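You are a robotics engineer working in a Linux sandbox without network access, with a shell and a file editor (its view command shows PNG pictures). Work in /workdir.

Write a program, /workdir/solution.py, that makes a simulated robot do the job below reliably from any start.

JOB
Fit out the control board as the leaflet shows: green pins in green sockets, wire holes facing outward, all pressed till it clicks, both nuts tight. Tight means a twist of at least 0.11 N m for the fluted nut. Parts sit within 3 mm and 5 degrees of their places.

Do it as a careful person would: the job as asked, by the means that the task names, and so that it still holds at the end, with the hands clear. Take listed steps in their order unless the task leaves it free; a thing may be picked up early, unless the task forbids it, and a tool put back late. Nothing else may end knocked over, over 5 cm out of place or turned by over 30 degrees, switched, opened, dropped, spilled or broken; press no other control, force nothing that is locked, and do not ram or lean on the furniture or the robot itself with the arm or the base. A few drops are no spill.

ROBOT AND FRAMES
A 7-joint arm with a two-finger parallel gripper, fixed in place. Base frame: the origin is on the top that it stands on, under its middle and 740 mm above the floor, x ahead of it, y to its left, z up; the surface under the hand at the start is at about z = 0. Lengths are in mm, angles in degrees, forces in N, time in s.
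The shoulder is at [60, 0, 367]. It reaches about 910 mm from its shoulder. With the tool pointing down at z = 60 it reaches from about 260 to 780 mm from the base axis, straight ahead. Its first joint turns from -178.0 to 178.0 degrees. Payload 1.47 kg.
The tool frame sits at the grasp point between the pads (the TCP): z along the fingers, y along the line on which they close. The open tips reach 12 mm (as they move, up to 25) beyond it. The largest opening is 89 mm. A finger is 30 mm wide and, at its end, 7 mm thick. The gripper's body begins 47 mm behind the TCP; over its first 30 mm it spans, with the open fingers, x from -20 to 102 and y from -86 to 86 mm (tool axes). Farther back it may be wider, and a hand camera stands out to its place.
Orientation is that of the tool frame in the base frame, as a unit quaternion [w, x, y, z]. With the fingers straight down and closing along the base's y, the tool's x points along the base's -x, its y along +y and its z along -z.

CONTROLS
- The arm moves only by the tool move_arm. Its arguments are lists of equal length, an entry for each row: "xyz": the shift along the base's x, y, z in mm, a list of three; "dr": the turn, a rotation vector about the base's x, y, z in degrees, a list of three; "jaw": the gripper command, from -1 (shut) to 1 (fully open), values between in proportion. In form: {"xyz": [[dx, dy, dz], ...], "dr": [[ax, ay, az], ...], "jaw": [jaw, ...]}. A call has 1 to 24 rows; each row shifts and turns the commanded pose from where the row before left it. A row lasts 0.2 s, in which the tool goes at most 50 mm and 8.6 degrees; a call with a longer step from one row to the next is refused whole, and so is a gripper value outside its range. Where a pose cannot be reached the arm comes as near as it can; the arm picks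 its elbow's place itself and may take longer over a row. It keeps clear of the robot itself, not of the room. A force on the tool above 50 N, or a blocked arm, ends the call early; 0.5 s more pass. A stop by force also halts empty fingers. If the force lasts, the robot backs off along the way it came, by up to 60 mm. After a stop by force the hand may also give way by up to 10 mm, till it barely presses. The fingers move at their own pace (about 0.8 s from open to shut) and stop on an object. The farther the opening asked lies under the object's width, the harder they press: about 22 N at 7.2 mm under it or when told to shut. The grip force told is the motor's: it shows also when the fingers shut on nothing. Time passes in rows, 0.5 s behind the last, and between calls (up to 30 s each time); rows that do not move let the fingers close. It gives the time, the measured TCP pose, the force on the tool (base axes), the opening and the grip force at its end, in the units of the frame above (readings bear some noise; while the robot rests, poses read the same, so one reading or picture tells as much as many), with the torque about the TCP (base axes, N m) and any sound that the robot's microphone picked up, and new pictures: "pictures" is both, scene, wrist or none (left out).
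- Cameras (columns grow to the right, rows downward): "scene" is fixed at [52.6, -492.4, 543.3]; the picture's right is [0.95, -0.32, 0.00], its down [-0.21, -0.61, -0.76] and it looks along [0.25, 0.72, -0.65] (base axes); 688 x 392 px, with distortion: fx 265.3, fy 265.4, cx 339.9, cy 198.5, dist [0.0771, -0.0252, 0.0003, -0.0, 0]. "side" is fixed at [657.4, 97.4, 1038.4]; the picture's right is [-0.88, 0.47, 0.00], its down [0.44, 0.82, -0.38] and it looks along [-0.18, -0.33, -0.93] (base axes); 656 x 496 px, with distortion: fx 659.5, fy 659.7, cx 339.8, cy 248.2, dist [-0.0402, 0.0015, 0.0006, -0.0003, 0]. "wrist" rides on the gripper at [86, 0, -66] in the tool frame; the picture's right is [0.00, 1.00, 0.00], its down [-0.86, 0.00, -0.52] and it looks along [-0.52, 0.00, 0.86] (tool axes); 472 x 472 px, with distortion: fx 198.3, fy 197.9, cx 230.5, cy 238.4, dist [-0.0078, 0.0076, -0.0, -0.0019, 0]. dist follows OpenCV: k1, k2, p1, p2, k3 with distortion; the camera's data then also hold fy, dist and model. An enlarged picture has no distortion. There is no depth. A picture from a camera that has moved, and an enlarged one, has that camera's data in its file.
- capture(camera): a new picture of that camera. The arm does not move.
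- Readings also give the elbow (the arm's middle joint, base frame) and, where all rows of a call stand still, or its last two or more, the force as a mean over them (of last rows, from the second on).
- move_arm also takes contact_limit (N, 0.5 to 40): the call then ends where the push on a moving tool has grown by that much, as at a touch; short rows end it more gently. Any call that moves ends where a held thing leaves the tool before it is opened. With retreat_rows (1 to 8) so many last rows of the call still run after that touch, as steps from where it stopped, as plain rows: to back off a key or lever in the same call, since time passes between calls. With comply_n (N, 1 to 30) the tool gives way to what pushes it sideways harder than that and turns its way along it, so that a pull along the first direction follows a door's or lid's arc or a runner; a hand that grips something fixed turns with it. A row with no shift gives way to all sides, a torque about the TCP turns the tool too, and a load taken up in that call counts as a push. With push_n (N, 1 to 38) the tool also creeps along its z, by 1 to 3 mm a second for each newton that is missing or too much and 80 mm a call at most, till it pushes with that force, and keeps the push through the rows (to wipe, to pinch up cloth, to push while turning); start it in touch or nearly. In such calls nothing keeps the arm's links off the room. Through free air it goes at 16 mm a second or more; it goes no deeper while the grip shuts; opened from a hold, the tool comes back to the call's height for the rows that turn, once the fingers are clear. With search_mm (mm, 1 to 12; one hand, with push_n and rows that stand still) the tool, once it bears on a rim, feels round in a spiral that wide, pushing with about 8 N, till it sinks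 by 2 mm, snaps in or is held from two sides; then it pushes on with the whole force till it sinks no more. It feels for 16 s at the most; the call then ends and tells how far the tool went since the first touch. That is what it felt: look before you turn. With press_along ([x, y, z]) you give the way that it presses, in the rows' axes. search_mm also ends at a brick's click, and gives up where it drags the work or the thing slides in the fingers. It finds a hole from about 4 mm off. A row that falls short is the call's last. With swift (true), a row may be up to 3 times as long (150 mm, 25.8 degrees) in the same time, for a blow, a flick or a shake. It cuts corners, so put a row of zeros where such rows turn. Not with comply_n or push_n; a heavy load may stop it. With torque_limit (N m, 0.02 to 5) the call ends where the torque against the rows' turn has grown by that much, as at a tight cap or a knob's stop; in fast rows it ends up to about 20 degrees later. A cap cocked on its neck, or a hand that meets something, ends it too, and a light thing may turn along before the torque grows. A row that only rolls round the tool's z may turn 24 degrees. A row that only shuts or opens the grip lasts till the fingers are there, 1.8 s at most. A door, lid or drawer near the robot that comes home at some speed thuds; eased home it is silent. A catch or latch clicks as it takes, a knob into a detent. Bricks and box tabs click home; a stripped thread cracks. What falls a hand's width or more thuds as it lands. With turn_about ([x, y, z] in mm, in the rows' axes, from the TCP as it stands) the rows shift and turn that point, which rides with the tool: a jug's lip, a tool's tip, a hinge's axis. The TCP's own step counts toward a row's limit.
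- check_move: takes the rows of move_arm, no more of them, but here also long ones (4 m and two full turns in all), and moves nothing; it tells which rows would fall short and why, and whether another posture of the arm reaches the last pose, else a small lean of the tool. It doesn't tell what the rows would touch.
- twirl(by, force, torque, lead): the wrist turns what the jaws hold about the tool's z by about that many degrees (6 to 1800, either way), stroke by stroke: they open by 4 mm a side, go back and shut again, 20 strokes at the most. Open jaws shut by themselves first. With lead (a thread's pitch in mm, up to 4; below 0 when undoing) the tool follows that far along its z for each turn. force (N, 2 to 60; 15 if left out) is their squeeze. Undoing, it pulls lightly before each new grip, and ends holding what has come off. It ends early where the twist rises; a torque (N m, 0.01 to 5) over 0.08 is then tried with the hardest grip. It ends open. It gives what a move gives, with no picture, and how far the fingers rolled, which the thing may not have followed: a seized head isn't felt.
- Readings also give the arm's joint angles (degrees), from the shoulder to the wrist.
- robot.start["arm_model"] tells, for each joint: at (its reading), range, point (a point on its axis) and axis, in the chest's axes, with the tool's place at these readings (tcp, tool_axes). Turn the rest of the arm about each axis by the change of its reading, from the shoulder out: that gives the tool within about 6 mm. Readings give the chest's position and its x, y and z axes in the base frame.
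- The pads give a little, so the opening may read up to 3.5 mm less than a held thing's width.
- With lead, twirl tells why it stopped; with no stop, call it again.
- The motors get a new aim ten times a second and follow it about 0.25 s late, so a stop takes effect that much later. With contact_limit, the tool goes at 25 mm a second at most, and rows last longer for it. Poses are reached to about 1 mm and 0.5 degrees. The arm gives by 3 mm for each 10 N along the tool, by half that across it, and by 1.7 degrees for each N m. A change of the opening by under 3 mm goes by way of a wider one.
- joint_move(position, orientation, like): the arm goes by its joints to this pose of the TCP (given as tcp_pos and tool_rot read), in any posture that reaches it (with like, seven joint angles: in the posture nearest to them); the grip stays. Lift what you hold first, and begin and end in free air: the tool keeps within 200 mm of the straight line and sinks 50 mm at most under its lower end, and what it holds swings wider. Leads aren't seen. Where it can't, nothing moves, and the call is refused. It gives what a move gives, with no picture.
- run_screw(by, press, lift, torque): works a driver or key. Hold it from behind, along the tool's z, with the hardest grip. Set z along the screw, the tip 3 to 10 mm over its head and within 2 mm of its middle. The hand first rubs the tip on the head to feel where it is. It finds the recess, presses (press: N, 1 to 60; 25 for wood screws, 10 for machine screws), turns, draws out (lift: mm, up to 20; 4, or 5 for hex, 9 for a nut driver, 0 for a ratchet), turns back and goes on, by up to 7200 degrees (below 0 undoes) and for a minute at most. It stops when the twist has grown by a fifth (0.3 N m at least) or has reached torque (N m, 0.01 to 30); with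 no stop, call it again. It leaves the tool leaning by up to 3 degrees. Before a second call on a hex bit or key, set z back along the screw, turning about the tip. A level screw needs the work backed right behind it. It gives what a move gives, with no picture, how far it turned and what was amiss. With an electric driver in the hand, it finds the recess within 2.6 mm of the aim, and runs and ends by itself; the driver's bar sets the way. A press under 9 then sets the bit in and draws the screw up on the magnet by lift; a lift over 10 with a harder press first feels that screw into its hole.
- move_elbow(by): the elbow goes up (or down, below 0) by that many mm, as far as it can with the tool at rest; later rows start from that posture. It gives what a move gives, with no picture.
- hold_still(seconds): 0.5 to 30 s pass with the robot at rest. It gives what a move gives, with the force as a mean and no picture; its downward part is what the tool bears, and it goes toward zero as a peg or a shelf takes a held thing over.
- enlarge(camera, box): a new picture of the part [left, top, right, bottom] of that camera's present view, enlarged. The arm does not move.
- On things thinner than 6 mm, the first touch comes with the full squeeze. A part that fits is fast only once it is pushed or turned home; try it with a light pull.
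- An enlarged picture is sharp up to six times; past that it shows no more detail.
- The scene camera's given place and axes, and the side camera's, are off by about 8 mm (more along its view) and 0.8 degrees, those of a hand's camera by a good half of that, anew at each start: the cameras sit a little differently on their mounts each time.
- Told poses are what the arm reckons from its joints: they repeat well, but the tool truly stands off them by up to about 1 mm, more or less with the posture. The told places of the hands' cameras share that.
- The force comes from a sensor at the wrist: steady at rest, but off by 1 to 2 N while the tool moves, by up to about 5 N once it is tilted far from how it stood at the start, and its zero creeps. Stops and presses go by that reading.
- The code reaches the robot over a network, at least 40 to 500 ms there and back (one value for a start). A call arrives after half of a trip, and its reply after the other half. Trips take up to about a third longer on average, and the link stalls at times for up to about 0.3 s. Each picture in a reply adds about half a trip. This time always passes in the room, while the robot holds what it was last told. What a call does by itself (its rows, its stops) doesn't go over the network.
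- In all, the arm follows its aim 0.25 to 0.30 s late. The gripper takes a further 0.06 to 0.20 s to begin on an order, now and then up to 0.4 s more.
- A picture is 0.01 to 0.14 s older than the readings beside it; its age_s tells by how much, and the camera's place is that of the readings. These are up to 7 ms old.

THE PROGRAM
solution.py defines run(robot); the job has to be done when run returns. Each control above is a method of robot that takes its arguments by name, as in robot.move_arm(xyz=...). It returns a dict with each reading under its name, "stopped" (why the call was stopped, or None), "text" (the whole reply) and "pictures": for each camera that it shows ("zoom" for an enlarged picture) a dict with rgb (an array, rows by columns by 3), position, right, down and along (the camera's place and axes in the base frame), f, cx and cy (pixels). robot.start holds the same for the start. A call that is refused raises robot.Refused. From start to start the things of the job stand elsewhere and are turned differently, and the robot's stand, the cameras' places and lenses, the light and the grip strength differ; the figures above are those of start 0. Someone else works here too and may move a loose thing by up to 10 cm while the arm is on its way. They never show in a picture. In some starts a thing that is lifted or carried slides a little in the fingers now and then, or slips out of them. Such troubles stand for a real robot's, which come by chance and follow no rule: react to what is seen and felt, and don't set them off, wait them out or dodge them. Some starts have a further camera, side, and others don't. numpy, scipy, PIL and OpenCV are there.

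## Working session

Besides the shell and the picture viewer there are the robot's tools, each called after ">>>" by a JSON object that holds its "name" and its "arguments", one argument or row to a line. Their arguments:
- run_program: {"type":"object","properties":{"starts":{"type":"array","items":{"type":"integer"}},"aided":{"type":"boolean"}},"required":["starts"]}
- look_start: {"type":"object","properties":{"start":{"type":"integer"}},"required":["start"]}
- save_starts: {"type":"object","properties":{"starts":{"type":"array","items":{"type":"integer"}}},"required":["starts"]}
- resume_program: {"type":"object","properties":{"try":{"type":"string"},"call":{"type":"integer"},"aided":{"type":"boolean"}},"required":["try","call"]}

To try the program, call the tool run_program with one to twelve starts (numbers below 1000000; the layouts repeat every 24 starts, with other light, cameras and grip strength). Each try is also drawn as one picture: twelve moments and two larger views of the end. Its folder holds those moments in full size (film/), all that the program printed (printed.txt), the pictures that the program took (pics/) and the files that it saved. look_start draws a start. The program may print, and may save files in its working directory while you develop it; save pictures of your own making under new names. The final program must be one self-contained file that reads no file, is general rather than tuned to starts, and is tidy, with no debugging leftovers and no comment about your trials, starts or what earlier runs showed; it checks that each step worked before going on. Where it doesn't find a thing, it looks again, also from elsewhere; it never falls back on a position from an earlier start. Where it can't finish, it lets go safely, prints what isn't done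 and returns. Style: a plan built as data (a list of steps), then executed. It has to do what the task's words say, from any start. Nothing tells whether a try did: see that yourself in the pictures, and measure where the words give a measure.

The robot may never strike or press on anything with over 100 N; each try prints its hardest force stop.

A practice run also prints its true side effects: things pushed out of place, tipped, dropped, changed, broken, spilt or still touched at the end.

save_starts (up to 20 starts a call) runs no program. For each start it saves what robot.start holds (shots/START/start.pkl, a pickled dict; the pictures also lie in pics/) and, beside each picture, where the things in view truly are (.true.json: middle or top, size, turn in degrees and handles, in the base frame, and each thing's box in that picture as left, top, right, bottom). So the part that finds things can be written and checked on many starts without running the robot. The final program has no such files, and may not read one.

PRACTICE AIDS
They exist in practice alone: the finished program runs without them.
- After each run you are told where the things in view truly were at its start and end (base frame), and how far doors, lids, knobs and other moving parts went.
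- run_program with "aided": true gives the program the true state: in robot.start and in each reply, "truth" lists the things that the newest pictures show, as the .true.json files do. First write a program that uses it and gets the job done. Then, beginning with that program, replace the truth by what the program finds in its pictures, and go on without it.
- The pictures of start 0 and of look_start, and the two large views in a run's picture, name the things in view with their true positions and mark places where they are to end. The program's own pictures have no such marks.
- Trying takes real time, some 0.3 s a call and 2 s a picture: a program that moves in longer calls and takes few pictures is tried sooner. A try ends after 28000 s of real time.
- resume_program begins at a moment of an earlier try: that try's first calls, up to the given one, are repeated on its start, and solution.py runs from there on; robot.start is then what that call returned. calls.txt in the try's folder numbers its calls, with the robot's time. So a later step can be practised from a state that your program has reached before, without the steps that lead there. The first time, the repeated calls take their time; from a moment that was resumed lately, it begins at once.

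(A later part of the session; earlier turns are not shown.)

```bash
cd /workdir && cat src/a_geom.py src/b_colour.py src/b_shape.py src/c_models.py src/e_arm.py
```

```text
"""Fits out the control board as its leaflet shows, guided by the hand camera.

Lengths are in mm, angles in degrees. A pose is a 4 x 4 matrix in the base frame.
"""
from collections import Counter, deque, namedtuple
from copy import copy
from functools import cache
from itertools import islice, product

import cv2
import numpy as np
from numpy.linalg import inv, norm
from scipy import ndimage
from scipy.optimize import least_squares
from scipy.spatial import ConvexHull, KDTree
from scipy.spatial.transform import Rotation

# ---------------------------------------------------------------- poses

UP = np.array([0.0, 0.0, 1.0])


def shift(x=0.0, y=0.0, z=0.0):
    pose = np.eye(4)
    pose[:3, 3] = x, y, z
    return pose


def turn(x=0.0, y=0.0, z=0.0):
    pose = np.eye(4)
    pose[:3, :3] = Rotation.from_rotvec([x, y, z], degrees=True).as_matrix()
    return pose


def motion(six):
    return shift(*six[:3]) @ turn(*six[3:])


def six_of(pose):
    return np.r_[pose[:3, 3], Rotation.from_matrix(pose[:3, :3]).as_rotvec(degrees=True)]


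def apply(pose, points):
    return np.asarray(points, float) @ pose[:3, :3].T + pose[:3, 3]


def turned_about(point, x=0.0, y=0.0, z=0.0):
    return shift(*point) @ turn(x, y, z) @ shift(*-np.asarray(point))


def heading(vector):
    return np.degrees(np.arctan2(vector[1], vector[0]))


def levelled(pose, height):
    return shift(*pose[:2, 3], height) @ turn(z=heading(pose[:, 0]))


def angle_between(a, b):
    return np.degrees(np.arccos(np.clip(a @ b / norm(a) / norm(b), -1, 1)))


def facing_down(direction):
    """The turn that takes a direction to straight down."""
    return turn(y=180 - angle_between(direction, UP)) @ turn(z=-heading(direction))


# ---------------------------------------------------------------- colours
# Each colour as it shows beside a bench top of BENCH, and how far its lightness, depth and hue vary.

BENCH = np.array([150.0, 131.0, 104.0])
COLOURS = {
    "bench": ((138, 119, 91), 0.30, 0.07, 0.03), "black": ((42, 39, 37), 0.50, 0.12, 0.06),
    "green": ((58, 112, 60), 0.42, 0.12, 0.13), "red": ((140, 36, 28), 0.55, 0.35, 0.13),
    "purple": ((52, 30, 72), 0.45, 0.30, 0.09), "orange": ((170, 92, 50), 0.38, 0.15, 0.06),
    "blue": ((55, 115, 175), 0.30, 0.12, 0.05), "pcb": ((41, 60, 95), 0.40, 0.22, 0.06),
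    "white": ((170, 162, 156), 0.22, 0.05, 0.025), "metal": ((140, 135, 134), 0.45, 0.06, 0.025),
    "yellow": ((150, 116, 54), 0.42, 0.13, 0.04), "lime": ((105, 132, 62), 0.30, 0.10, 0.06),
    "mint": ((105, 110, 96), 0.45, 0.06, 0.04),
}
COLOUR_NAMES = list(COLOURS)
COLOUR_MEANS = np.log([rgb / BENCH + 0.05 for rgb, *_ in COLOURS.values()])


def colour_evidence(image):
    """For each pixel and colour: from -1 (surely not that colour) to 1 (that, and not the bench)."""
    grey, logs, odds = np.ones(3) / np.sqrt(3), np.log(image), []
    for mean, (_, lightness, depth, hue) in zip(COLOUR_MEANS, COLOURS.values()):
        tint = (mean - mean.mean()) / norm(mean - mean.mean())
        scaled = (logs - mean) @ np.array([grey / np.sqrt(3) / lightness, tint / depth, np.cross(grey, tint) / hue]).T
        odds.append((1 + (scaled ** 2).sum(-1) / 6) ** -4.5 / (lightness * depth * hue))
    odds = np.stack(odds, -1)
    otherwise = 0.7 * odds[..., :1] + 0.3 * odds.mean(-1, keepdims=True) + 0.1
    return np.clip(np.log(odds / otherwise) / 3.5, -1, 1).astype(np.float32)


# ---------------------------------------------------------------- shapes

def thinned(points, spacing):
    return points[np.unique(np.rint(points / spacing), axis=0, return_index=True)[1]]


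class Solid:
    """A convex piece of one colour, less an optional convex bore."""

    def __init__(self, colour, points, bore=None):
        self.colour, self.points, self.bore = COLOUR_NAMES.index(colour), np.array(points, float), bore
        hull = ConvexHull(self.points)
        self.planes, self.volume = np.unique(hull.equations.round(5) + 0.0, axis=0), hull.volume
        on = (np.abs(self.points @ self.planes[:, :3].T + self.planes[:, 3]) < 2e-3).astype(int)
        self.edges = np.argwhere(np.triu(on @ on.T >= 2, 1))

    def span(self, origin, rays):
        """Depths at which the rays enter and leave, and the faces' normals there."""
        slope = rays @ self.planes[:, :3].T + 1e-12
        depth = -(self.planes[:, :3] @ origin + self.planes[:, 3]) / slope
        enter, leave = np.where(slope < 0, depth, -np.inf), np.where(slope > 0, depth, np.inf)
        return enter.max(1), leave.min(1), self.planes[enter.argmax(1), :3], self.planes[leave.argmin(1), :3]

    def hit(self, origin, rays):
        near, far, normal, _ = self.span(origin, rays)
        if self.bore:
            start, end, _, wall = self.bore.span(origin, rays)
            hollow = (start <= near + 0.05) & (near < end) & (start < end)
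            near, normal = np.where(hollow, end + 0.02, near), np.where(hollow[:, None], -wall, normal)
        return np.where((near < far) & (near > 0), near, np.inf), normal


class Body:
    """A rigid thing made of solids."""

    def __init__(self, solids):
        self.solids = solids
        pieces = solids + [s.bore for s in solids if s.bore]
        self.ends = np.concatenate([s.points[s.edges] for s in pieces])
        self.points = np.concatenate([s.points for s in solids])
        self.low, self.high = self.points.min(0), self.points.max(0)
        self.middle = (self.low + self.high) / 2
        self.radius = norm(self.points - self.middle, axis=1).max()
        self.centres = np.array([s.points.mean(0) for s in solids])
        self.weight = np.average(self.centres, axis=0, weights=[s.volume for s in solids])
        self.radii = np.array([norm(s.points - c, axis=1).max() for s, c in zip(solids, self.centres)])
        self.outline = thinned(np.concatenate([np.linspace(a, b, int(norm(b - a) / 2) + 2) for a, b in self.ends]), 1.5)


def box(colour, x, y, width, length, bottom, top, bevel=0.0, bore=None):
    half = np.array([width, length, top - bottom]) / 2
    insets = bevel * (1 - np.eye(3)) if bevel else np.zeros((1, 3))
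    corners = [sign * (half - inset) for sign in product((-1, 1), repeat=3) for inset in insets]
    return Solid(colour, np.array(corners) + [x, y, (bottom + top) / 2], bore)


def disc(colour, x, y, diameter, bottom, top, sides=20, bore=None):
    around = (np.arange(sides) + 0.5) * 2 * np.pi / sides
    radius = diameter / (1 + np.cos(np.pi / sides))
    return Solid(colour, [(x + radius * np.cos(a), y + radius * np.sin(a), z) for z in (bottom, top) for a in around], bore)


def slab(colour, width, length, corner, bottom, top, bore=None):
    """A centred plate with rounded corners."""
    arc = np.radians([0, 30, 60, 90])
    outline = np.c_[width / 2 - corner * (1 - np.cos(arc)), length / 2 - corner * (1 - np.sin(arc))]
    return Solid(colour, [(sx * x, sy * y, z) for sx, sy, z in product((-1, 1), (-1, 1), (bottom, top)) for x, y in outline], bore)


# ---------------------------------------------------------------- the kit
# Each part has its origin in the middle of its underside and the board's axes when fitted:
# x from the IN socket toward the radio, y toward the power supply.

BENCH_TOP, BOARD_LEVEL, PCB_TOP, POCKET_TOP, STUD_TOP = 0.5, 0.35, 15.6, 24.6, 61.0
DRIVER_SOCKETS = [(x, -9, 24.1) for x in (-54, -27, 0, 27, 54)]
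TERMINAL_SOCKETS = [(x, -60) for x in (-74, -44, -14)]
FUSE_SOCKETS = [(x, -60) for x in (16, 40)]
RADIO_SOCKET = (70, -60, 25.0)
STUDS = [(-80, -9), (80, -9)]
VENT_PITCH = 6.63
PIN_ROWS = (("green", -6.35), ("black", 6.35))


def board_body():
    solids = [slab("mint", 200, 180, 5, 0, 5.8), box("pcb", 0, -33, 183.6, 99.8, PCB_TOP - 1.6, PCB_TOP),
              box("mint", 0, 58.8, 169.2, 51.3, 5.8, 35.2), box("white", 0, 58.8, 169.2, 51.3, 35.2, 35.7)]
    for x, y, top in DRIVER_SOCKETS + [RADIO_SOCKET]:
        solids.append(box("white", x, y, 22.6, 26.6, PCB_TOP, PCB_TOP + 0.02))
        solids += [box(colour, x + row, y, 4.95, 22.5, PCB_TOP, top) for colour, row in PIN_ROWS]
    for colour, (x, y) in zip(("green", "green", "orange"), TERMINAL_SOCKETS):
        solids.append(box(colour, x, y, 15.6, 11.6, PCB_TOP, POCKET_TOP, bore=box(colour, x, y, 11.3, 7.3, PCB_TOP, POCKET_TOP)))
    solids += [box("black", x, y, 6.6, 20.5, PCB_TOP, POCKET_TOP) for x, y in FUSE_SOCKETS]
    solids += [box("black", x, -39, width, 8, PCB_TOP, 16.9) for x, width in ((-60, 12), (-30, 8), (2, 14), (55, 10))]
    solids += [disc("white", x, 11, 5.9, 20.9, 21.4, 12) for x in (-40.5, -13.5, 13.5, 40.5)]
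    solids += [disc("metal", x, y, 5, PCB_TOP, STUD_TOP, 8) for x, y in STUDS]
    solids += [disc("black", -23.05 + VENT_PITCH * i, 45 + 10.4 * j, 4.7, 35.7, 35.72, 8) for i in range(16) for j in range(4)]
    return Body(solids)


def pin_headers():
    solids = []
    for colour, row in PIN_ROWS:
        solids += [box(colour, row, 0, 3.9, 20.2, 6.1, 8.6), box(colour, row, 0, 3.2, 20.4, 10.2, 10.26)]
        solids += [box("yellow", row, 2.54 * (k - 3.5), 0.8, 0.8, 0, 6.1) for k in range(8)]
    return solids


def driver_body(colour):
    fins = [box(colour, 2.65 * k, 0, 0.95, 13.9, 12.3, 22) for k in (-1.5, -0.5, 0.5, 1.5)]
    return Body([box(colour, 0, 0, 16.7, 20.4, 8.6, 10.2), box(colour, 0, 0, 8.9, 13.9, 10.2, 12.3)] + fins + pin_headers())


def radio_body():
    aerial = [box("yellow", 0, y, 8, 0.75, 10.2, 10.25) for y in (6.3, 8.3, 10.3)]
    return Body([box("white", 0, 0, 16.6, 24.9, 8.6, 10.2), box("metal", 0, -3.3, 9, 15.1, 10.2, 13.4)] + aerial + pin_headers())


def terminal_body(colour):
    screws = [disc("metal", x, 1.5, 3.65, 23, 23.2, 12) for x in (-3.8, 3.8)]
    holes = [box("black", x, -5.95, 4.5, 0.2, 12, 18) for x in (-3.8, 3.8)]
    return Body([box(colour, 0, 0, 15.4, 11.9, 8, 23, bevel=0.6), box(colour, 0, 0, 10.4, 6.4, 0, 8)] + screws + holes)


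def fuse_body(colour):
    return Body([box(colour, 0, 0, 5, 18.8, 6.7, 19, bevel=0.45)] + [box("metal", 0, y, 0.7, 5.3, 0, 6.7) for y in (-4.7, 4.7)])


def spacer_body():
    return Body([disc("yellow", 0, 0, 14, 0, 31.6, 24, bore=disc("yellow", 0, 0, 5.5, 0, 31.6, 16))])


def nut_body():
    flutes = [disc("black", 8.76 * np.cos(a), 8.76 * np.sin(a), 4, 0, 11, 10) for a in np.radians(np.arange(0, 360, 36))]
    ring = disc("yellow", 0, 0, 8.5, 11, 11.05, 16, bore=disc("yellow", 0, 0, 5.1, 11, 11.05, 16))
    return Body([disc("black", 0, 0, 19, 0, 11), ring] + flutes)


def fan_body():
    return Body([slab("black", 40, 40, 3, 0, 10), disc("yellow", 0, 0, 18.5, 10, 10.1, 24)])


def bracket_body():
    solids = [slab("lime", 45.8, 45.8, 1, 0, 8, bore=disc("lime", 0, 0, 31.9, 0, 8, 24))]
    for side in (-1, 1):
        solids.append(box("lime", side * 54.5, 0, 69, 17.9, 0, 8, bore=disc("lime", side * 80, 0, 5.7, 0, 8, 12)))
        for other in (-1, 1):
            solids += [box("lime", side * 17.55, other * 21.55, 10.7, 2.7, 8, 13), box("lime", side * 21.55, other * 17.55, 2.7, 10.7, 8, 13)]
    return Body(solids)


# ---------------------------------------------------------------- the hand

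FULL_OPENING = 89.0
TOOL_DOWN = turn(y=180)
CAMERA_PLACE = [86, 0, -66]


def tip_reach(opening):
    """How far the fingertips stand out beyond the TCP."""
    return np.sqrt(55.0 ** 2 - (opening / 2 - 9.4) ** 2) - 30.0


def fingertip_height(tool, opening):
    return apply(tool, list(product((-15, 15), (-opening / 2 - 7, opening / 2 + 7), [tip_reach(opening)])))[:, 2].min()


def fingers_body(opening):
    def plate(width, corner, inner, outer, short):
        arc = np.radians(np.linspace(0, 90, 5))
        end = tip_reach(opening) - short
        outline = [(width / 2 - corner * (1 - np.cos(a)), end - corner * (1 - np.sin(a))) for a in arc] + [(width / 2, end - 38)]
        return [Solid("black", [(sx * x, side * (opening / 2 + y), z) for sx in (-1, 1) for y in (inner, outer) for x, z in outline])
                for side in (-1, 1)]

    return Body(plate(30, 3, 0, 2, 1.4) + plate(32, 4, 2, 6.95, 0) + plate(16.3, 7, 6.95, 13.7, 7.8))


def hand_boxes(width, opening):
    """Boxes (low and high corner, tool frame) round the hand while its fingers go from an opening to a width."""
    tip, inner, outer = tip_reach(width), width / 2 + 1.2, opening / 2
    halves = [(15.3, inner, outer + 7, -26, tip), (8.2, inner, outer + 13.7, -26, tip - 7.8),
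              (12, inner, outer + 20, -45, -10), (12, 0, outer + 36, -50, -24)]
    boxes = [[(-x, min(side * a, side * b), back), (x, max(side * a, side * b), front)]
             for x, a, b, back, front in halves for side in (-1, 1)]
    knuckle = 62 + 0.3 * opening
    boxes += [[(-12, -knuckle, -82), (12, knuckle, -38)], [(-29, -55, -85), (29, 55, -44)], [(-41, -56, -250), (41, 56, -80)],
              [(72, -17, -104), (113, 17, -60)], [(30, -13, -132), (100, 13, -82)], [(-60, -28, -126), (-30, 28, -79)]]
    return np.array(boxes, float)


# ---------------------------------------------------------------- the arm

def pose_of_reading(reading):
    w, x, y, z = reading["tool_rot"]
    pose = shift(*reading["tcp_pos"])
    pose[:3, :3] = Rotation.from_quat([x, y, z, w]).as_matrix()
    return pose


def pose_of_camera(picture):
    pose = shift(*picture["position"])
    pose[:3, :3] = Rotation.from_matrix(np.c_[picture["right"], picture["down"], picture["along"]]).as_matrix()
    return pose


def jaw_for(opening):
    return float(np.clip(2 * opening / FULL_OPENING - 1, -1, 1))


class Kinematics:
    """The arm's joints, after the model that the robot gives of itself."""

    def __init__(self, start):
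        model, chest = start["arm_model"], np.array(start["chest position"])
        self.at, self.range = np.array(model["at"]), np.array(model["range"])
        self.points, self.axes = np.array(model["point"]) + chest, np.array(model["axis"])
        self.tool = shift(*(model["tcp"] + chest))
        self.tool[:3, :3] = Rotation.from_matrix(np.transpose(model["tool_axes"])).as_matrix()
        self.foot = self.points[0] * [1, 1, 0]

    def forward(self, joints):
        """The tool's pose, and a point on each joint's axis and its direction."""
        turns = Rotation.from_rotvec(self.axes * (joints - self.at)[:, None], degrees=True).as_matrix()
        pose, points, axes = np.eye(4), [], []
        for rotation, point, axis in zip(turns, self.points, self.axes):
            points.append(apply(pose, point))
            axes.append(pose[:3, :3] @ axis)
            pose[:3, 3] += pose[:3, :3] @ (point - rotation @ point)
            pose[:3, :3] = pose[:3, :3] @ rotation
        return pose @ self.tool, np.array(points), np.array(axes)

    def refine(self, goal, joints, margin=6.0):
        """Joint angles near the given ones that put the tool at the goal, or None."""
        low, high = self.range[:, 0] + margin, self.range[:, 1] - margin
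        low[3] = 14.0
        for _ in range(40):
            pose, points, axes = self.forward(joints)
            error = np.r_[goal[:3, 3] - pose[:3, 3], 4 * six_of(goal @ inv(pose))[3:]]
            if norm(error) < 0.3:
                return joints
            slope = np.r_[np.radians(np.cross(axes, pose[:3, 3] - points)).T, 4 * axes.T]
            for _ in range(2):
                change = slope.T @ np.linalg.solve(slope @ slope.T + 0.02 * np.eye(6), error)
                slope = slope * ~((joints <= low) & (change < 0) | (joints >= high) & (change > 0))
            joints = np.clip(joints + change * min(1, 25 / max(np.abs(change).max(), 1e-9)), low, high)
        return None

    def solve(self, goal):
        """An elbow-up posture for the goal, or None."""
        wrist = apply(goal, [0, 0, -247]) - self.foot
        if norm(wrist - self.points[0] * UP) > 730:
            return None
        swing = heading(wrist)
        bend = np.interp(norm(wrist[:2]), [200, 500, 720], [160, 120, 50])
        for roll, pitch in ((0, 45), (0, -45), (80, 45), (-80, 45)):
            joints = np.array([swing, (150 - bend) * 0.6 + 10, 0, bend, roll, pitch, 0.0])
            local = inv(self.forward(joints)[0]) @ goal
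            joints[6] = np.clip(heading(local[:2, 0] + [local[1, 1], -local[0, 1]]), -165, 165)
            joints = self.refine(goal, joints)
            if joints is not None and abs(joints[2]) < 70 and joints[5] > -35:
                return joints
        return None


class Trouble(Exception):
    """Something went wrong in a step; it may be tried again."""


class Arm:
    """The arm and its gripper, with their latest readings.

    clicked: a part was heard to click home. pops: where the fingers were when a part was heard to come loose.
    """

    def __init__(self, robot):
        self.robot, self.kinematics = robot, Kinematics(robot.start)
        self.jaw, self.clicked, self.pops = jaw_for(robot.start["gripper_width"]), False, []
        self.note(robot.start)

    def note(self, reading):
        heard = reading.get("heard", "")
        if "pop" in heard:
            self.pops.append(apply(self.pose, fingers_body(self.opening).outline))
        if "pop" in heard or "snap" in heard:
            self.clicked = heard.rfind("snap") > heard.rfind("pop")
        self.reading, self.pose, self.opening = reading, pose_of_reading(reading), reading["gripper_width"]
        self.joints = np.array(reading["joint angles"])
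        return reading

    def rows(self, shifts, turns, **options):
        return self.note(self.robot.move_arm(xyz=np.array(shifts, float).tolist(), dr=np.array(turns, float).tolist(),
                                             jaw=[self.jaw] * len(shifts), **options))

    def wait(self, count=1, **options):
        return self.rows(np.zeros((count, 3)), np.zeros((count, 3)), **options)

    def grip(self, opening):
        self.jaw = jaw_for(opening)
        self.wait()

    def follow(self, poses, **options):
        """Goes through the poses, one in each row; tells why it was stopped, if it was."""
        steps = [np.r_[b[:3, 3] - a[:3, 3], six_of(b @ inv(a))[3:]] for a, b in zip([self.pose] + poses, poses)]
        for done in range(0, len(steps), 23):
            rows = np.array(steps[done:done + 23] + [np.zeros(6)])
            if self.rows(rows[:, :3], rows[:, 3:], **options)["stopped"]:
                return self.reading["stopped"]
        return None

    def move(self, goal, pace=30.0, **options):
        """Goes straight to the goal at so many mm a row; tells why it was stopped, if it was."""
        way, spin = goal[:3, 3] - self.pose[:3, 3], six_of(goal @ inv(self.pose))[3:]
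        parts = np.linspace(0, 1, int(max(norm(way) / pace, norm(spin) / 6)) + 2)[1:]
        return self.follow([shift(*part * way) @ turned_about(self.pose[:3, 3], *part * spin) @ self.pose for part in parts], **options)

    def twirl(self, angle, torque, lead):
        """Turns what is between the fingers, and leaves them open; True if the twist rose to the torque."""
        stopped = self.note(self.robot.twirl(by=angle, force=15, torque=torque, lead=lead))["stopped"]
        self.jaw = jaw_for(self.opening)
        if stopped and "torque asked for" not in stopped:
            raise Trouble(f"the turning was stopped: {stopped}")
        return bool(stopped)

    def swing(self, joints, goal, splits=2):
        """Goes by the joints, in shorter legs if need be, or else leads the tool along the way that it would take by them."""
        x, y, z, w = Rotation.from_matrix(goal[:3, :3]).as_quat()
        try:
            self.note(self.robot.joint_move(position=goal[:3, 3].tolist(), orientation=[w, x, y, z], like=joints.tolist()))
            stopped = self.reading["stopped"] or self.wait()["stopped"]
        except self.robot.Refused:
            if splits:
                midway = (self.joints + joints) / 2
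                self.swing(midway, self.kinematics.forward(midway)[0], splits - 1)
                return self.swing(joints, goal, splits - 1)
            postures = np.linspace(self.joints, joints, int(np.abs(joints - self.joints).sum() / 6) + 3)[1:]
            stopped = self.follow([self.kinematics.forward(posture)[0] for posture in postures])
        if stopped or norm((goal - self.pose)[:3, 3]) > 10:
            raise Trouble(f"the arm did not get there: {stopped}")
```

```bash
cd /workdir && cat src/d_find.py src/d_vision.py src/f_eye.py; cat t_rest.py t_rough.py t_steps.py t_x.py
```

```text
def agreement(body, pose, view, others=()):
    """How well the picture's colours bear out the body at this pose, and over what area in mm²."""
    corners = view.project(apply(pose, body.points))
    low, high = np.maximum(corners.min(0), 0), np.minimum(corners.max(0), view.size - 1)
    if (high - low < 4).any():
        return -1.0, 0.0
    step = (high - low).max() / 64
    pixels = np.mgrid[low[0]:high[0]:step, low[1]:high[1]:step].reshape(2, -1).T
    depth, colour, _, index = cast([(body, pose)] + list(others), view, pixels)
    own = index == 0
    if own.sum() < 20:
        return -1.0, 0.0
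    evidence = colour_evidence(view.sample(pixels[None, own])[0])
    return evidence[np.arange(own.sum()), colour[own]].mean(), ((step * depth[own] / view.f) ** 2).sum()


def slide_by_colour(body, poses, view, within):
    """Slides each pose over the bench to where the colours suit it best; the best come first."""
    middle = apply(poses[0], body.middle)
    scale = view.f / view.depth(middle)
    cells, spare = 20, int(np.ceil(within / body.radius * 18))
    step, centre = body.radius * scale / 18, view.project(middle)
    wide = centre + step * np.mgrid[-cells - spare:cells + spare + 1, -cells - spare:cells + spare + 1].T
    evidence = colour_evidence(view.sample(wide, step / 2)) * view.shows(wide, 0)[..., None]
    window = wide[spare:-spare, spare:-spare].reshape(-1, 2)
    ranked = []
    for pose in poses:
        _, colour, _, index = cast([(body, pose)], view, window)
        score = np.zeros((2 * spare + 1,) * 2, np.float32)
        for k in np.unique(colour[index == 0]):
            stencil = (colour == k).astype(np.float32).reshape(2 * cells + 1, -1)
            score += cv2.matchTemplate(np.ascontiguousarray(evidence[..., k]), stencil, cv2.TM_CCORR)
        _, best, _, place = cv2.minMaxLoc(score)
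        ends = view.on_level(centre + step * np.array([[spare, spare], place]) - step * spare, middle[2])
        ranked.append((best, shift(*(ends[1] - ends[0])) @ pose))
    return [pose for _, pose in sorted(ranked, key=lambda entry: -entry[0])]


class Sighting(namedtuple("Sighting", "pose quality agreement area")):
    """A fitted pose, with how well the edges and the colours bear it out."""

    def merit(self):
        return self.quality + 0.3 * self.agreement

    def support(self):
        return max(self.agreement, 0) * self.area * (0.3 + self.quality)

    def is_convincing(self):
        return self.merit() > 0.6 and self.agreement > 0.12


def sight(body, pose, view, leeway, others=(), slack=2.5):
    """Fits a body whose edges are expected within so many mm, and rates the result."""
    reach = int(np.clip(slack * view.f / view.depth(apply(pose, body.middle)), 5, 60))
    reaches = [r for r in (reach, reach // 2, reach // 4) if r > 4] + [4]
    fit = fit_pose(body, pose, view, leeway, others, reaches)
    return Sighting(fit.pose, fit.quality, *agreement(body, fit.pose, view, others))


def unlike(poses, count):
    """The first so many poses that are turned well away from each other."""
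    chosen = []
    for pose in poses:
        if len(chosen) < count and all(norm(six_of(inv(other) @ pose)[3:]) > 25 for other in chosen):
            chosen.append(pose)
    return chosen


def search(body, rests, view, near, within, others=(), sag=0.5):
    """Finds a body that lies in one of its resting poses, turned any way, near a place on the bench."""
    trials = [shift(*near[:2]) @ turn(z=yaw) @ rest for rest in rests for yaw in range(0, 360, 15)]
    sightings = []
    for lead in unlike(slide_by_colour(body, trials, view, within), 2 + len(rests)):
        finer = [turned_about(apply(lead, body.middle), z=angle) @ lead for angle in (-9, -6, -3, 0, 3, 6, 9)]
        pose = slide_by_colour(body, finer, view, body.radius / 6)[0]
        sightings.append(sight(body, pose, view, [5, 5, sag, 0.5, 0.5, 8], others, body.radius / 25 + 1.5))
    return max(sightings, key=Sighting.support)


def painted_over(view, scene):
    """The view with the bench's colour in place of all that the scene explains."""
    _, colour, _, index = cast(scene, view, np.mgrid[0:view.size[0]:2.0, 0:view.size[1]:2.0].T.reshape(-1, 2))
    due = np.where(index < 0, 0, colour).reshape(-1, (view.size[0] + 1) // 2)
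    evidence, plain = colour_evidence(view.image), copy(view)
    plain.image = view.image.copy()
    for k in np.unique(due[due > 0]):
        near = cv2.resize(cv2.dilate((due == k).astype(np.uint8), np.ones((5, 5))), view.size.tolist()) > 0
        plain.image[near & (evidence[..., k] > evidence.max(-1) - 0.25)] = np.exp(COLOUR_MEANS[0])
    return plain


def relief(scene, low, high, spacing):
    """A grid of points on the top of the scene or the bench, between two corners."""
    grid, source = np.mgrid[low[0]:high[0]:spacing, low[1]:high[1]:spacing, 0:1][..., 0].transpose(1, 2, 0), low + 1e5 * UP
    depth = trace(scene, source, grid.reshape(-1, 3) - source)[0].reshape(grid.shape[:2])
    return grid + np.maximum(source[2] * (1 - depth), BENCH_TOP)[..., None] * UP


def settled(body, pose, view, scene):
    """Moves a body along the line of sight till it rests on the scene or the bench."""
    ray = view.camera[:3, 3] - apply(pose, body.middle)
    ray, points = ray / ray[2], apply(pose, thinned(body.outline, 2.5))
    rises = BENCH_TOP - points[:, 2].min() + np.arange(0, 75, 0.5)
    points = points + rises[:, None, None] * ray
    low = points.min((0, 1)) - 2
    heights = ndimage.minimum_filter(relief(scene, low, points.max((0, 1)) + 2, 1.0)[..., 2], 3)
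    sunk = heights[tuple(np.rint(points - low).astype(int).T[:2])].T > points[..., 2] + 0.3
    return shift(*rises[sunk.sum(1).argmin()] * ray) @ pose


def search_askew(body, view, near, within, scene):
    """Finds a body that lies any way near a point, on or against the things of a scene."""
    downs = [apply(turn(z=137.5 * k), [np.sqrt(1 - z * z), 0, z]) for k, z in enumerate(np.linspace(-1, 1, 70))]
    trials = [shift(*near) @ turn(z=yaw) @ facing_down(down) @ shift(*-body.middle) for down in downs for yaw in range(0, 360, 20)]
    sightings = []
    for pose in unlike(slide_by_colour(body, trials, painted_over(view, scene), within), 24):
        for leeway in ([3, 3, 0.5, 12, 12, 12], [2, 2, 0.3, 4, 4, 4]):
            sighting = sight(body, settled(body, pose, view, scene), view, leeway, scene)
            pose = sighting.pose
        sightings.append(sighting)
    return max(sightings, key=Sighting.support)


Marks = namedtuple("Marks", "points normals")


def edge_marks(body, pose, view, fingers, tool):
    """Those edges of a held body that show clearly and well away from the fingers, in the tool's frame."""
    edges = visible_edges(body, pose, [(fingers, tool)], view)
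    if not len(edges.points):
        return Marks(edges.points, edges.normals)
    found, strength = edge_peaks(edge_response(view, edges, 6), np.zeros(len(edges.points)), 3.0)
    pixels, depth = edges.pixels + found[:, None] * edges.normals, view.depth(apply(pose, edges.points))
    clear = np.all([cast([(body, pose), (fingers, tool)], view, pixels + [aside, 0])[3] != 1 for aside in (-7, 7)], axis=0)
    points = apply(inv(tool), view.camera[:3, 3] + view.rays(pixels) * depth[:, None])
    return Marks(points[clear & (strength > 0.5)], edges.normals[clear & (strength > 0.5)])


def slide_of(marks, view, tool):
    """The motion between the pads that lays the marks best on the picture's edges, and how much better than none."""
    middle, logs = marks.points.mean(0), np.log(view.image) @ SHADE_BLIND.astype(np.float32)
    ray = (middle - apply(inv(tool), view.camera[:3, 3])) * [1, 0, 1]
    ways = np.array([np.cross(ray, [0, 1, 0]), ray]) / norm(ray)

    def merits(image, pitch, shifts):
        slides = shifts @ ways
        pixels = view.project(apply(tool, apply(turned_about(middle, y=pitch), marks.points) + slides[:, None]))
        sides = [cv2.remap(image, (pixels + k * marks.normals).astype(np.float32), None, cv2.INTER_LINEAR, borderMode=cv2.BORDER_REPLICATE)
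                 for k in (-6, -2, 2, 6)]
        steps = norm(np.diff(sides, axis=0), axis=-1)
        peaks = np.maximum(steps[1] - 0.25 * (steps[0] + steps[2]), 0)
        return (peaks / (peaks + 0.08)).mean(1) - 0.004 * norm(slides, axis=1) - 0.012 * np.abs(slides[:, 0]) - 0.002 * abs(pitch)

    best = np.zeros(3)
    for blur, strides, counts in ((2.0, [0.3, 1.5, 2.0], [24, 4, 14]), (1.0, [0.08, 0.3, 0.5], [6, 6, 5])):
        image = cv2.GaussianBlur(logs, (0, 0), blur)
        across, along, pitches = [at + stride * np.arange(-count, count + 1) for at, stride, count in zip(best, strides, counts)]
        shifts = np.array(list(product(across, along)))
        table = np.array([merits(image, pitch, shifts) for pitch in pitches])
        row, column = np.unravel_index(table.argmax(), table.shape)
        best = np.r_[shifts[column], pitches[row]]
    return shift(*best[:2] @ ways) @ turned_about(middle, y=best[2]), table.max() - merits(image, 0, np.zeros((1, 2)))[0]


# ---------------------------------------------------------------- pictures

class View:
    """A picture with its pinhole camera; colours are relative to the bench top."""

    def __init__(self, picture, camera, bench):
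        self.camera, self.f, self.centre = camera, picture["f"], np.array([picture["cx"], picture["cy"]])
        self.image = cv2.GaussianBlur(picture["rgb"].astype(np.float32), (0, 0), 0.7) / bench.astype(np.float32) + 0.05
        self.size, self.bench = np.array(self.image.shape[1::-1]), bench

    def moved(self, change):
        view = copy(self)
        view.camera = self.camera @ change
        return view

    def project(self, points):
        local = apply(inv(self.camera), points)
        return self.f * local[..., :2] / np.maximum(local[..., 2:], 1.0) + self.centre

    def rays(self, pixels):
        return np.c_[(pixels - self.centre) / self.f, np.ones(len(pixels))] @ self.camera[:3, :3].T

    def on_level(self, pixels, height):
        rays = self.rays(pixels)
        return self.camera[:3, 3] + rays * (height - self.camera[2, 3]) / np.minimum(rays[:, 2:], -1e-3)

    def depth(self, points):
        return apply(inv(self.camera), points)[..., 2]

    def shows(self, pixels, margin=2):
        return ((pixels >= margin) & (pixels <= self.size - 1 - margin)).all(-1)

    def lookup(self, mask, pixels):
        columns, rows = np.moveaxis(np.clip(np.rint(pixels), 0, self.size - 1).astype(int), -1, 0)
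        return mask[rows, columns]

    def sample(self, pixels, blur=0.0):
        pixels = pixels.astype(np.float32)
        image = cv2.GaussianBlur(self.image, (0, 0), blur) if blur > 0.6 else self.image
        return cv2.remap(image, pixels[..., 0], pixels[..., 1], cv2.INTER_LINEAR, borderMode=cv2.BORDER_REPLICATE)


def trace(scene, source, directions):
    """Depth, colour, normal and index of what rays from a source meet in a scene of (body, pose)."""
    count = len(directions)
    depth, colour, normal, index = np.full(count, np.inf), np.zeros(count, int), np.tile(UP, (count, 1)), np.full(count, -1)
    for k, (body, pose) in enumerate(scene):
        origin, rays = apply(inv(pose), source), directions @ pose[:3, :3]
        offsets = body.centres - origin
        near = (offsets @ rays.T / norm(rays, axis=1)) ** 2 > ((offsets ** 2).sum(1) - body.radii ** 2)[:, None]
        for solid, mask in zip(body.solids, near):
            which = np.flatnonzero(mask)
            if len(which):
                reach, facing = solid.hit(origin, rays[which])
                front = reach < depth[which]
                which = which[front]
                depth[which], colour[which], index[which] = reach[front], solid.colour, k
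                normal[which] = facing[front] @ pose[:3, :3].T
    return depth, colour, normal, index


def cast(scene, view, pixels):
    return trace(scene, view.camera[:3, 3], view.rays(pixels))


Edges = namedtuple("Edges", "segment part points pixels normals contrast")
SHADE_BLIND = np.eye(3) - 0.6 / 3


def visible_edges(body, pose, others, view, step=4.0):
    """Points along the body's visible edges, and the change of colour expected across each."""
    ends = view.project(apply(pose, body.ends))
    along = ends[:, 1] - ends[:, 0]
    length = norm(along, axis=1)
    counts = np.where(length > 1.5, np.clip(np.round(length / step), 1, 200), 0).astype(int)
    segment = np.repeat(np.arange(len(counts)), counts)
    part = (np.arange(len(segment)) - (np.cumsum(counts) - counts)[segment] + 0.5) / counts[segment]
    points = body.ends[segment, 0] + part[:, None] * (body.ends[segment, 1] - body.ends[segment, 0])
    pixels = view.project(apply(pose, points))
    normals = along[segment] @ [[0, 1], [-1, 0]] / length[segment, None]
    edges = [a[view.shows(pixels, 4)] for a in (segment, part, points, pixels, normals)]
    points, pixels, normals = edges[2:]
    probes = np.concatenate([pixels + k * normals for k in (0, -0.4, 0.4, -2.0, 2.0)])
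    depth, colour, facing, _ = [a.reshape(5, len(pixels), *a.shape[1:]) for a in cast([(body, pose)] + others, view, probes)]
    bent = (facing[1] * facing[2]).sum(1) < 0.5
    keep = (depth[0] > view.depth(apply(pose, points)) - 0.3) & ((colour[1] != colour[2]) | bent)
    keep &= (colour[3] == colour[1]) & (colour[4] == colour[2])
    keep &= ((facing[3] * facing[1]).sum(1) > 0.5) & ((facing[4] * facing[2]).sum(1) > 0.5) | (colour[1] != colour[2])
    contrast = (COLOUR_MEANS[colour[2]] - COLOUR_MEANS[colour[1]]) @ SHADE_BLIND
    return Edges(*[a[keep] for a in edges], contrast[keep])


def edge_response(view, edges, reach):
    """How much each place on the edges' normals looks like the expected edge."""
    offsets = np.arange(-reach - 3, reach + 4)
    line = edges.pixels[:, None] + offsets[:, None] * edges.normals[:, None]
    tangent = (edges.normals @ [[0, 1], [-1, 0]])[:, None]
    profile = sum(view.sample(line + k * tangent) for k in (-1.2, 0, 1.2)) / 3
    change = (profile[:, 4:-2] - profile[:, 2:-4]) / ((profile[:, 6:] + profile[:, :-6] + profile[:, 3:-3]) / 3) @ SHADE_BLIND
    size = norm(edges.contrast, axis=1)
    aligned = (change * edges.contrast[:, None]).sum(2) / np.maximum(size, 1e-6)[:, None]
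    return np.maximum(np.where(size[:, None] > 0.25, aligned, 0.7 * norm(change, axis=2)), 0)


def edge_peaks(response, expected, spread):
    """The offset and the weight of the best peak near the expected offset on each line."""
    reach = response.shape[1] // 2
    left, mid, right = response[:, :-2], response[:, 1:-1], response[:, 2:]
    place = np.arange(1 - reach, reach) + 0.5 * (left - right) / np.minimum(left - 2 * mid + right, -1e-6)
    strength = np.where((mid >= left) & (mid > right), mid ** 2 / (mid ** 2 + 0.07 ** 2), 0)
    best = (strength * np.sqrt(mid) * np.exp(-0.5 * ((place - expected[:, None]) / spread) ** 2)).argmax(1)
    rows = np.arange(len(best))
    return np.clip(place[rows, best], -reach, reach), strength[rows, best]


def coarse_change(response, slope, leeway):
    """The motion that lays most edges on peaks, tried out along the ways that show most in the picture."""
    reach, rows = response.shape[1] // 2, np.arange(len(response))[:, None]
    strength = cv2.GaussianBlur((response / (response + 0.15)).astype(np.float32), (2 * reach + 1, 1), reach / 12)
    strength = np.pad(strength - strength.mean(1, keepdims=True), ((0, 0), (1, 1)))
    _, sizes, ways = np.linalg.svd(slope * leeway, full_matrices=False)
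    spans = np.minimum(2.0, 0.6 * reach * np.sqrt(len(slope)) / np.maximum(sizes, 1e-9))
    change, grid = np.zeros(6), np.linspace(-1, 1, 21)
    for pair, part in (([0, 1], 1.0), ([2, 3], 0.6), ([0, 1], 0.5), ([2, 3], 0.3)):
        trials = change + np.array(list(product(grid, grid))) @ (part * spans[pair, None] * ways[pair] * leeway)
        offsets = np.clip(np.rint(slope @ trials.T).astype(int) + reach + 1, 0, 2 * reach + 2)
        change = trials[(strength[rows, offsets].mean(0) - 0.005 * ((trials / leeway) ** 2).sum(1)).argmax()]
    return change


Fit = namedtuple("Fit", "pose quality information")


def fit_pose(body, pose, view, leeway, others=(), reaches=(12, 6, 4)):
    """Moves a body till its edges lie on the picture's; leeway tells how far it may shift along and turn about each axis."""
    frame = shift(*apply(pose, body.middle))
    local, moved, prior = inv(frame) @ pose, np.zeros(6), np.diag(np.array(leeway, float) ** -2)
    for reach in reaches:
        pose = frame @ motion(moved) @ local
        edges = visible_edges(body, pose, list(others), view)
        if len(edges.points) < 12:
            return Fit(pose, 0.0, np.zeros((6, 6)))
        response = edge_response(view, edges, reach)
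        nudged = [view.project(apply(frame @ motion(moved + 0.01 * unit) @ local, edges.points)) for unit in np.eye(6)]
        slope = np.stack([((p - edges.pixels) * edges.normals).sum(1) / 0.01 for p in nudged], 1)
        change = coarse_change(response, slope, np.array(leeway, float)) if reach > 5 else np.zeros(6)
        for spread in np.geomspace(max(3.0, reach / 3), max(1.5, reach / 6), 6):
            found, strength = edge_peaks(response, slope @ change, spread)
            weight = strength / (1 + (2.5 * (found - slope @ change) / spread) ** 2) ** 2
            information = 0.15 * (slope.T * weight) @ slope
            change = np.linalg.solve(information + prior, 0.15 * (slope.T * weight) @ found - prior @ moved)
        moved = moved + change
    tolerance = max(1.0, 0.22 * view.f / view.depth(frame[:3, 3]))
    quality = np.mean(strength * np.exp(-0.5 * ((found - slope @ change) / tolerance) ** 2))
    return Fit(frame @ motion(moved) @ local, quality, information)


# ---------------------------------------------------------------- the hand camera

BOARD = board_body()


def sight_board(pose, view, leeway, others, slack):
    """Fits the board, and makes sure that the fit is not off by one vent of the power supply."""
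    best = sight(BOARD, levelled(pose, BOARD_LEVEL), view, leeway, others, slack)
    for rival in [best.pose @ shift(x=side * VENT_PITCH) for side in (-1, 1)]:
        if agreement(BOARD, rival, view, others)[0] > best.agreement:
            best = max(best, sight(BOARD, rival, view, leeway, others), key=Sighting.merit)
    return best


class Eye:
    """The hand camera, with the error of its mount as far as that has been measured."""

    def __init__(self, robot, arm):
        self.robot, self.arm, self.lens = robot, arm, robot.start["pictures"]["wrist"]
        self.mount, self.error, self.bench = inv(arm.pose) @ pose_of_camera(self.lens), np.eye(4), BENCH
        self.width = len(self.lens["rgb"])

    def camera(self, tool):
        return tool @ self.mount @ self.error

    def enlarge(self, centre, half):
        half = np.clip(half, self.width / 12, self.width / 2 - 1)
        centre = np.clip(centre, half, self.width - half)
        reply = self.robot.enlarge(camera="wrist", box=np.r_[centre - half, centre + half].tolist())
        picture = reply["pictures"]["zoom"]
        self.arm.pose = pose_of_camera(picture) @ inv(self.mount)
        return View(picture, pose_of_camera(picture) @ self.error, self.bench)

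    def whole_view(self):
        return self.enlarge(np.full(2, self.width / 2), self.width)

    def hand_mask(self, view):
        mask = np.zeros(view.size[::-1], np.uint8)
        for low, high in hand_boxes(self.arm.opening - 4, self.arm.opening + 4)[:-4]:
            corners = view.project(apply(self.arm.pose, list(product(*zip(low, high)))))
            cv2.fillConvexPoly(mask, cv2.convexHull(corners.astype(np.int32)), 1)
        return cv2.dilate(mask, np.ones((15, 15))) > 0

    def look(self, point, radius):
        """An enlarged picture of what lies within a radius of a point."""
        x, y, depth = apply(inv(self.camera(self.arm.pose)), point)
        scale = self.lens["f"] / max(depth, 20.0)
        return self.enlarge(np.array([self.lens["cx"] + scale * x, self.lens["cy"] + scale * y]), scale * radius)


def solve_mount(sightings, board):
    """The camera's error and the board's pose that best explain sightings of the board and of the fingers.

    A sighting holds the camera as told, the camera as used, the body, its fit, and its pose if that is known.
    """
    def misfits(unknowns):
        terms = [unknowns / [6, 6, 8, 0.6, 0.6, 0.6, 30, 30, 0.7, 0.1, 0.1, 10]]
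        for told, used, body, fit, known in sightings:
            due = used @ inv(told @ motion(unknowns[:6])) @ (board @ motion(unknowns[6:]) if known is None else known)
            misfit = np.r_[apply(due, body.middle) - apply(fit.pose, body.middle), six_of(due @ inv(fit.pose))[3:]]
            play = np.repeat([0.35, 0.08] if known is None else [0.15, 0.2], 3)
            spread = inv(fit.information + 1e-6 * np.eye(6)) + np.diag(play ** 2)
            terms.append(np.linalg.solve(np.linalg.cholesky(spread), misfit))
        return np.concatenate(terms)

    best = least_squares(misfits, np.zeros(12), loss="soft_l1").x
    return motion(best[:6]), board @ motion(best[6:])


exec(open('/workdir/t_rough.py').read().split("if __name__")[0])
import signal
def sim(room,thing,seat):
    out=''
    for n in range(5):
        t=time.time(); c=None
        for sh in (1,.6):
            c=c or Planner(room,thing,seat,sh*thing.kind.firm,()).first_carry()
            if c: break
        dt=time.time()-t
        if c is None: return out+'NONE(%.0fs)'%dt
        out+='%s%.0f/%.0fw%.0f%s%s'%('>' if n else '',angle_between((thing.pose@c.tool)[:3,2],-UP),angle_between((c.goal.pose@c.tool)[:3,2],-UP),c.width,'' if sh==1 else '*','(%.0fs)'%dt if dt>2 else '')
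        thing.pose=c.goal.pose
        if c.goal.onward is None: break
    return out
def alarm(*a): raise TimeoutError
signal.signal(signal.SIGALRM,alarm)
s=int(sys.argv[1])
for k in map(int,sys.argv[2:]):
    st=PLAN[k]; room=world(s); room.fitted=PLAN[:k]; spot=room.spare_spots()[0]
    for r,rest in enumerate(st.kind.rests):
        L=[]
        for yaw in (20,140):
            t=Thing(st.kind,shift(*spot)@turn(z=yaw)@rest); room.loose=[t]; signal.alarm(25)
            try: L.append(sim(room,t,st.seat))
            except TimeoutError: L.append('SLOW')
            signal.alarm(0)
        print(st.kind.name,r,round(angle_between(rest[:3,2],UP)),' | '.join(L),flush=True)
exec(open('/workdir/rp.py').read())
import sys,time
def world(s):
    w=pickle.load(open(f'data/world{s}.pkl','rb')); room=Room(Kinematics(w['start'])); room.board=w['board']; room.set_tall(w['tall']); room.clutter=w['clutter']; room.bare=w['bare']; return room
def case(c):
    room=world(int(c['run'].split('start')[1])); room.board=c['scene'][0][1]; room.loose=[]
    for n,p in c['scene'][1:]:
        st=[s for s in PLAN if s.kind is KINDS[n] and norm((room.board@s.seat-p)[:3,3])<0.5]
        room.fitted.append(st[0]) if st else room.loose.append(Thing(KINDS[n],p))
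    t=Thing(KINDS[c['name']],c['pose']); room.loose.append(t); return room,t
if __name__=='__main__':
  for c in pickle.load(open('data/askew.pkl','rb')):
    room,t=case(c); t0=time.time(); r=Planner(room,t,np.eye(4),10,()).rough_carry()
    b=apply(inv(room.board),t.middle())
    print(c['run'],c['call'],c['name'][:6],b.round(),'%.0fs'%(time.time()-t0),r and 'cost %.1f lean %.0f roll %.0f w %.1f play %.1f tipz %.1f'%(r.cost,angle_between((t.pose@r.tool)[:3,2],-UP),np.degrees(np.arcsin((t.pose@r.tool)[2,1])),r.width,r.opening-r.width,fingertip_height(t.pose@r.tool,r.width)),flush=True)
def _load(fitter,robot):
    import glob
    for f in glob.glob('/workdir/data/world*.pkl'):
        w=_pk.load(open(f,'rb'))
        if np.allclose(w['start']['tcp_pos'],robot.start['tcp_pos'],atol=.3) and np.allclose(w['start']['joint angles'],robot.start['joint angles'],atol=.3): break
    else: raise SystemExit('no world')
    room=fitter.room; room.board=w['board']; room.tall=w['tall']; room.tall_tree=KDTree(room.tall); room.clutter=w['clutter']; room.bare=w['bare']
    room.loose=[Thing(globals()[n],p) for n,p in w['loose']]
    for t in room.loose:
        if t.kind is SPACER: room.clutter=room.clutter[norm((room.clutter-t.middle())[:,:2],axis=1)>40]
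    fitter.eye.error=w['error']; fitter.eye.bench=w['bench']; fitter.scout.bearing=w['bearing']
    fitter.arm.move(shift(z=max(0.0, 380 - fitter.arm.pose[2, 3])) @ fitter.arm.pose)
    T=fitter.scout.station(w['bearing']+30,True); fitter.arm.swing(room.posture(T),T)
def run(robot):
    robot=_Robot(robot); t=_tm.time(); fitter=Fitter(robot); _load(fitter,robot)
    try:
        fitter.work_through([PLAN[k] for k in eval(open('/workdir/steps.txt').read())])
    except Trouble as e: print('NOT DONE',e)
    fitter.withdraw()
    print('real %.0f'%(_tm.time()-t))
def run(robot):
    robot=_Robot(robot); f=Fitter(robot); _load(f,robot); arm=f.arm; t=_tm.time()
    cfg=eval(open('/workdir/steps.txt').read()); key=int(round(robot.start['tcp_pos'][0])); steps,drops=cfg.get(key,cfg[None]); drops=list(drops)
    rng=np.random.default_rng(key+cfg.get('seed',0)); pick=Hand.pick_up
    def pick_drop(s,thing,carry):
        ok=pick(s,thing,carry); k=PLAN.index(s.still_to_do([PLAN[i] for i in steps])[0])
        if ok and k in drops:
            drops.remove(k); p=apply(s.room.board,[rng.uniform(-65,65),rng.uniform(-65,45),95])
            T=shift(*p)@turn(z=heading(p-arm.kinematics.foot)+180)@turn(y=15)@TOOL_DOWN
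            s.scout.travel(T); w=s.hold.width; arm.grip(w+25); arm.grip(w-SQUEEZE); log('DROPPED',thing.kind.name,'at',p)
        return ok
    Hand.pick_up=pick_drop
    try: f.work_through([PLAN[k] for k in steps])
    except Trouble as e: print('NOT DONE',e)
    f.withdraw(); print('real %.0f'%(_tm.time()-t))
```

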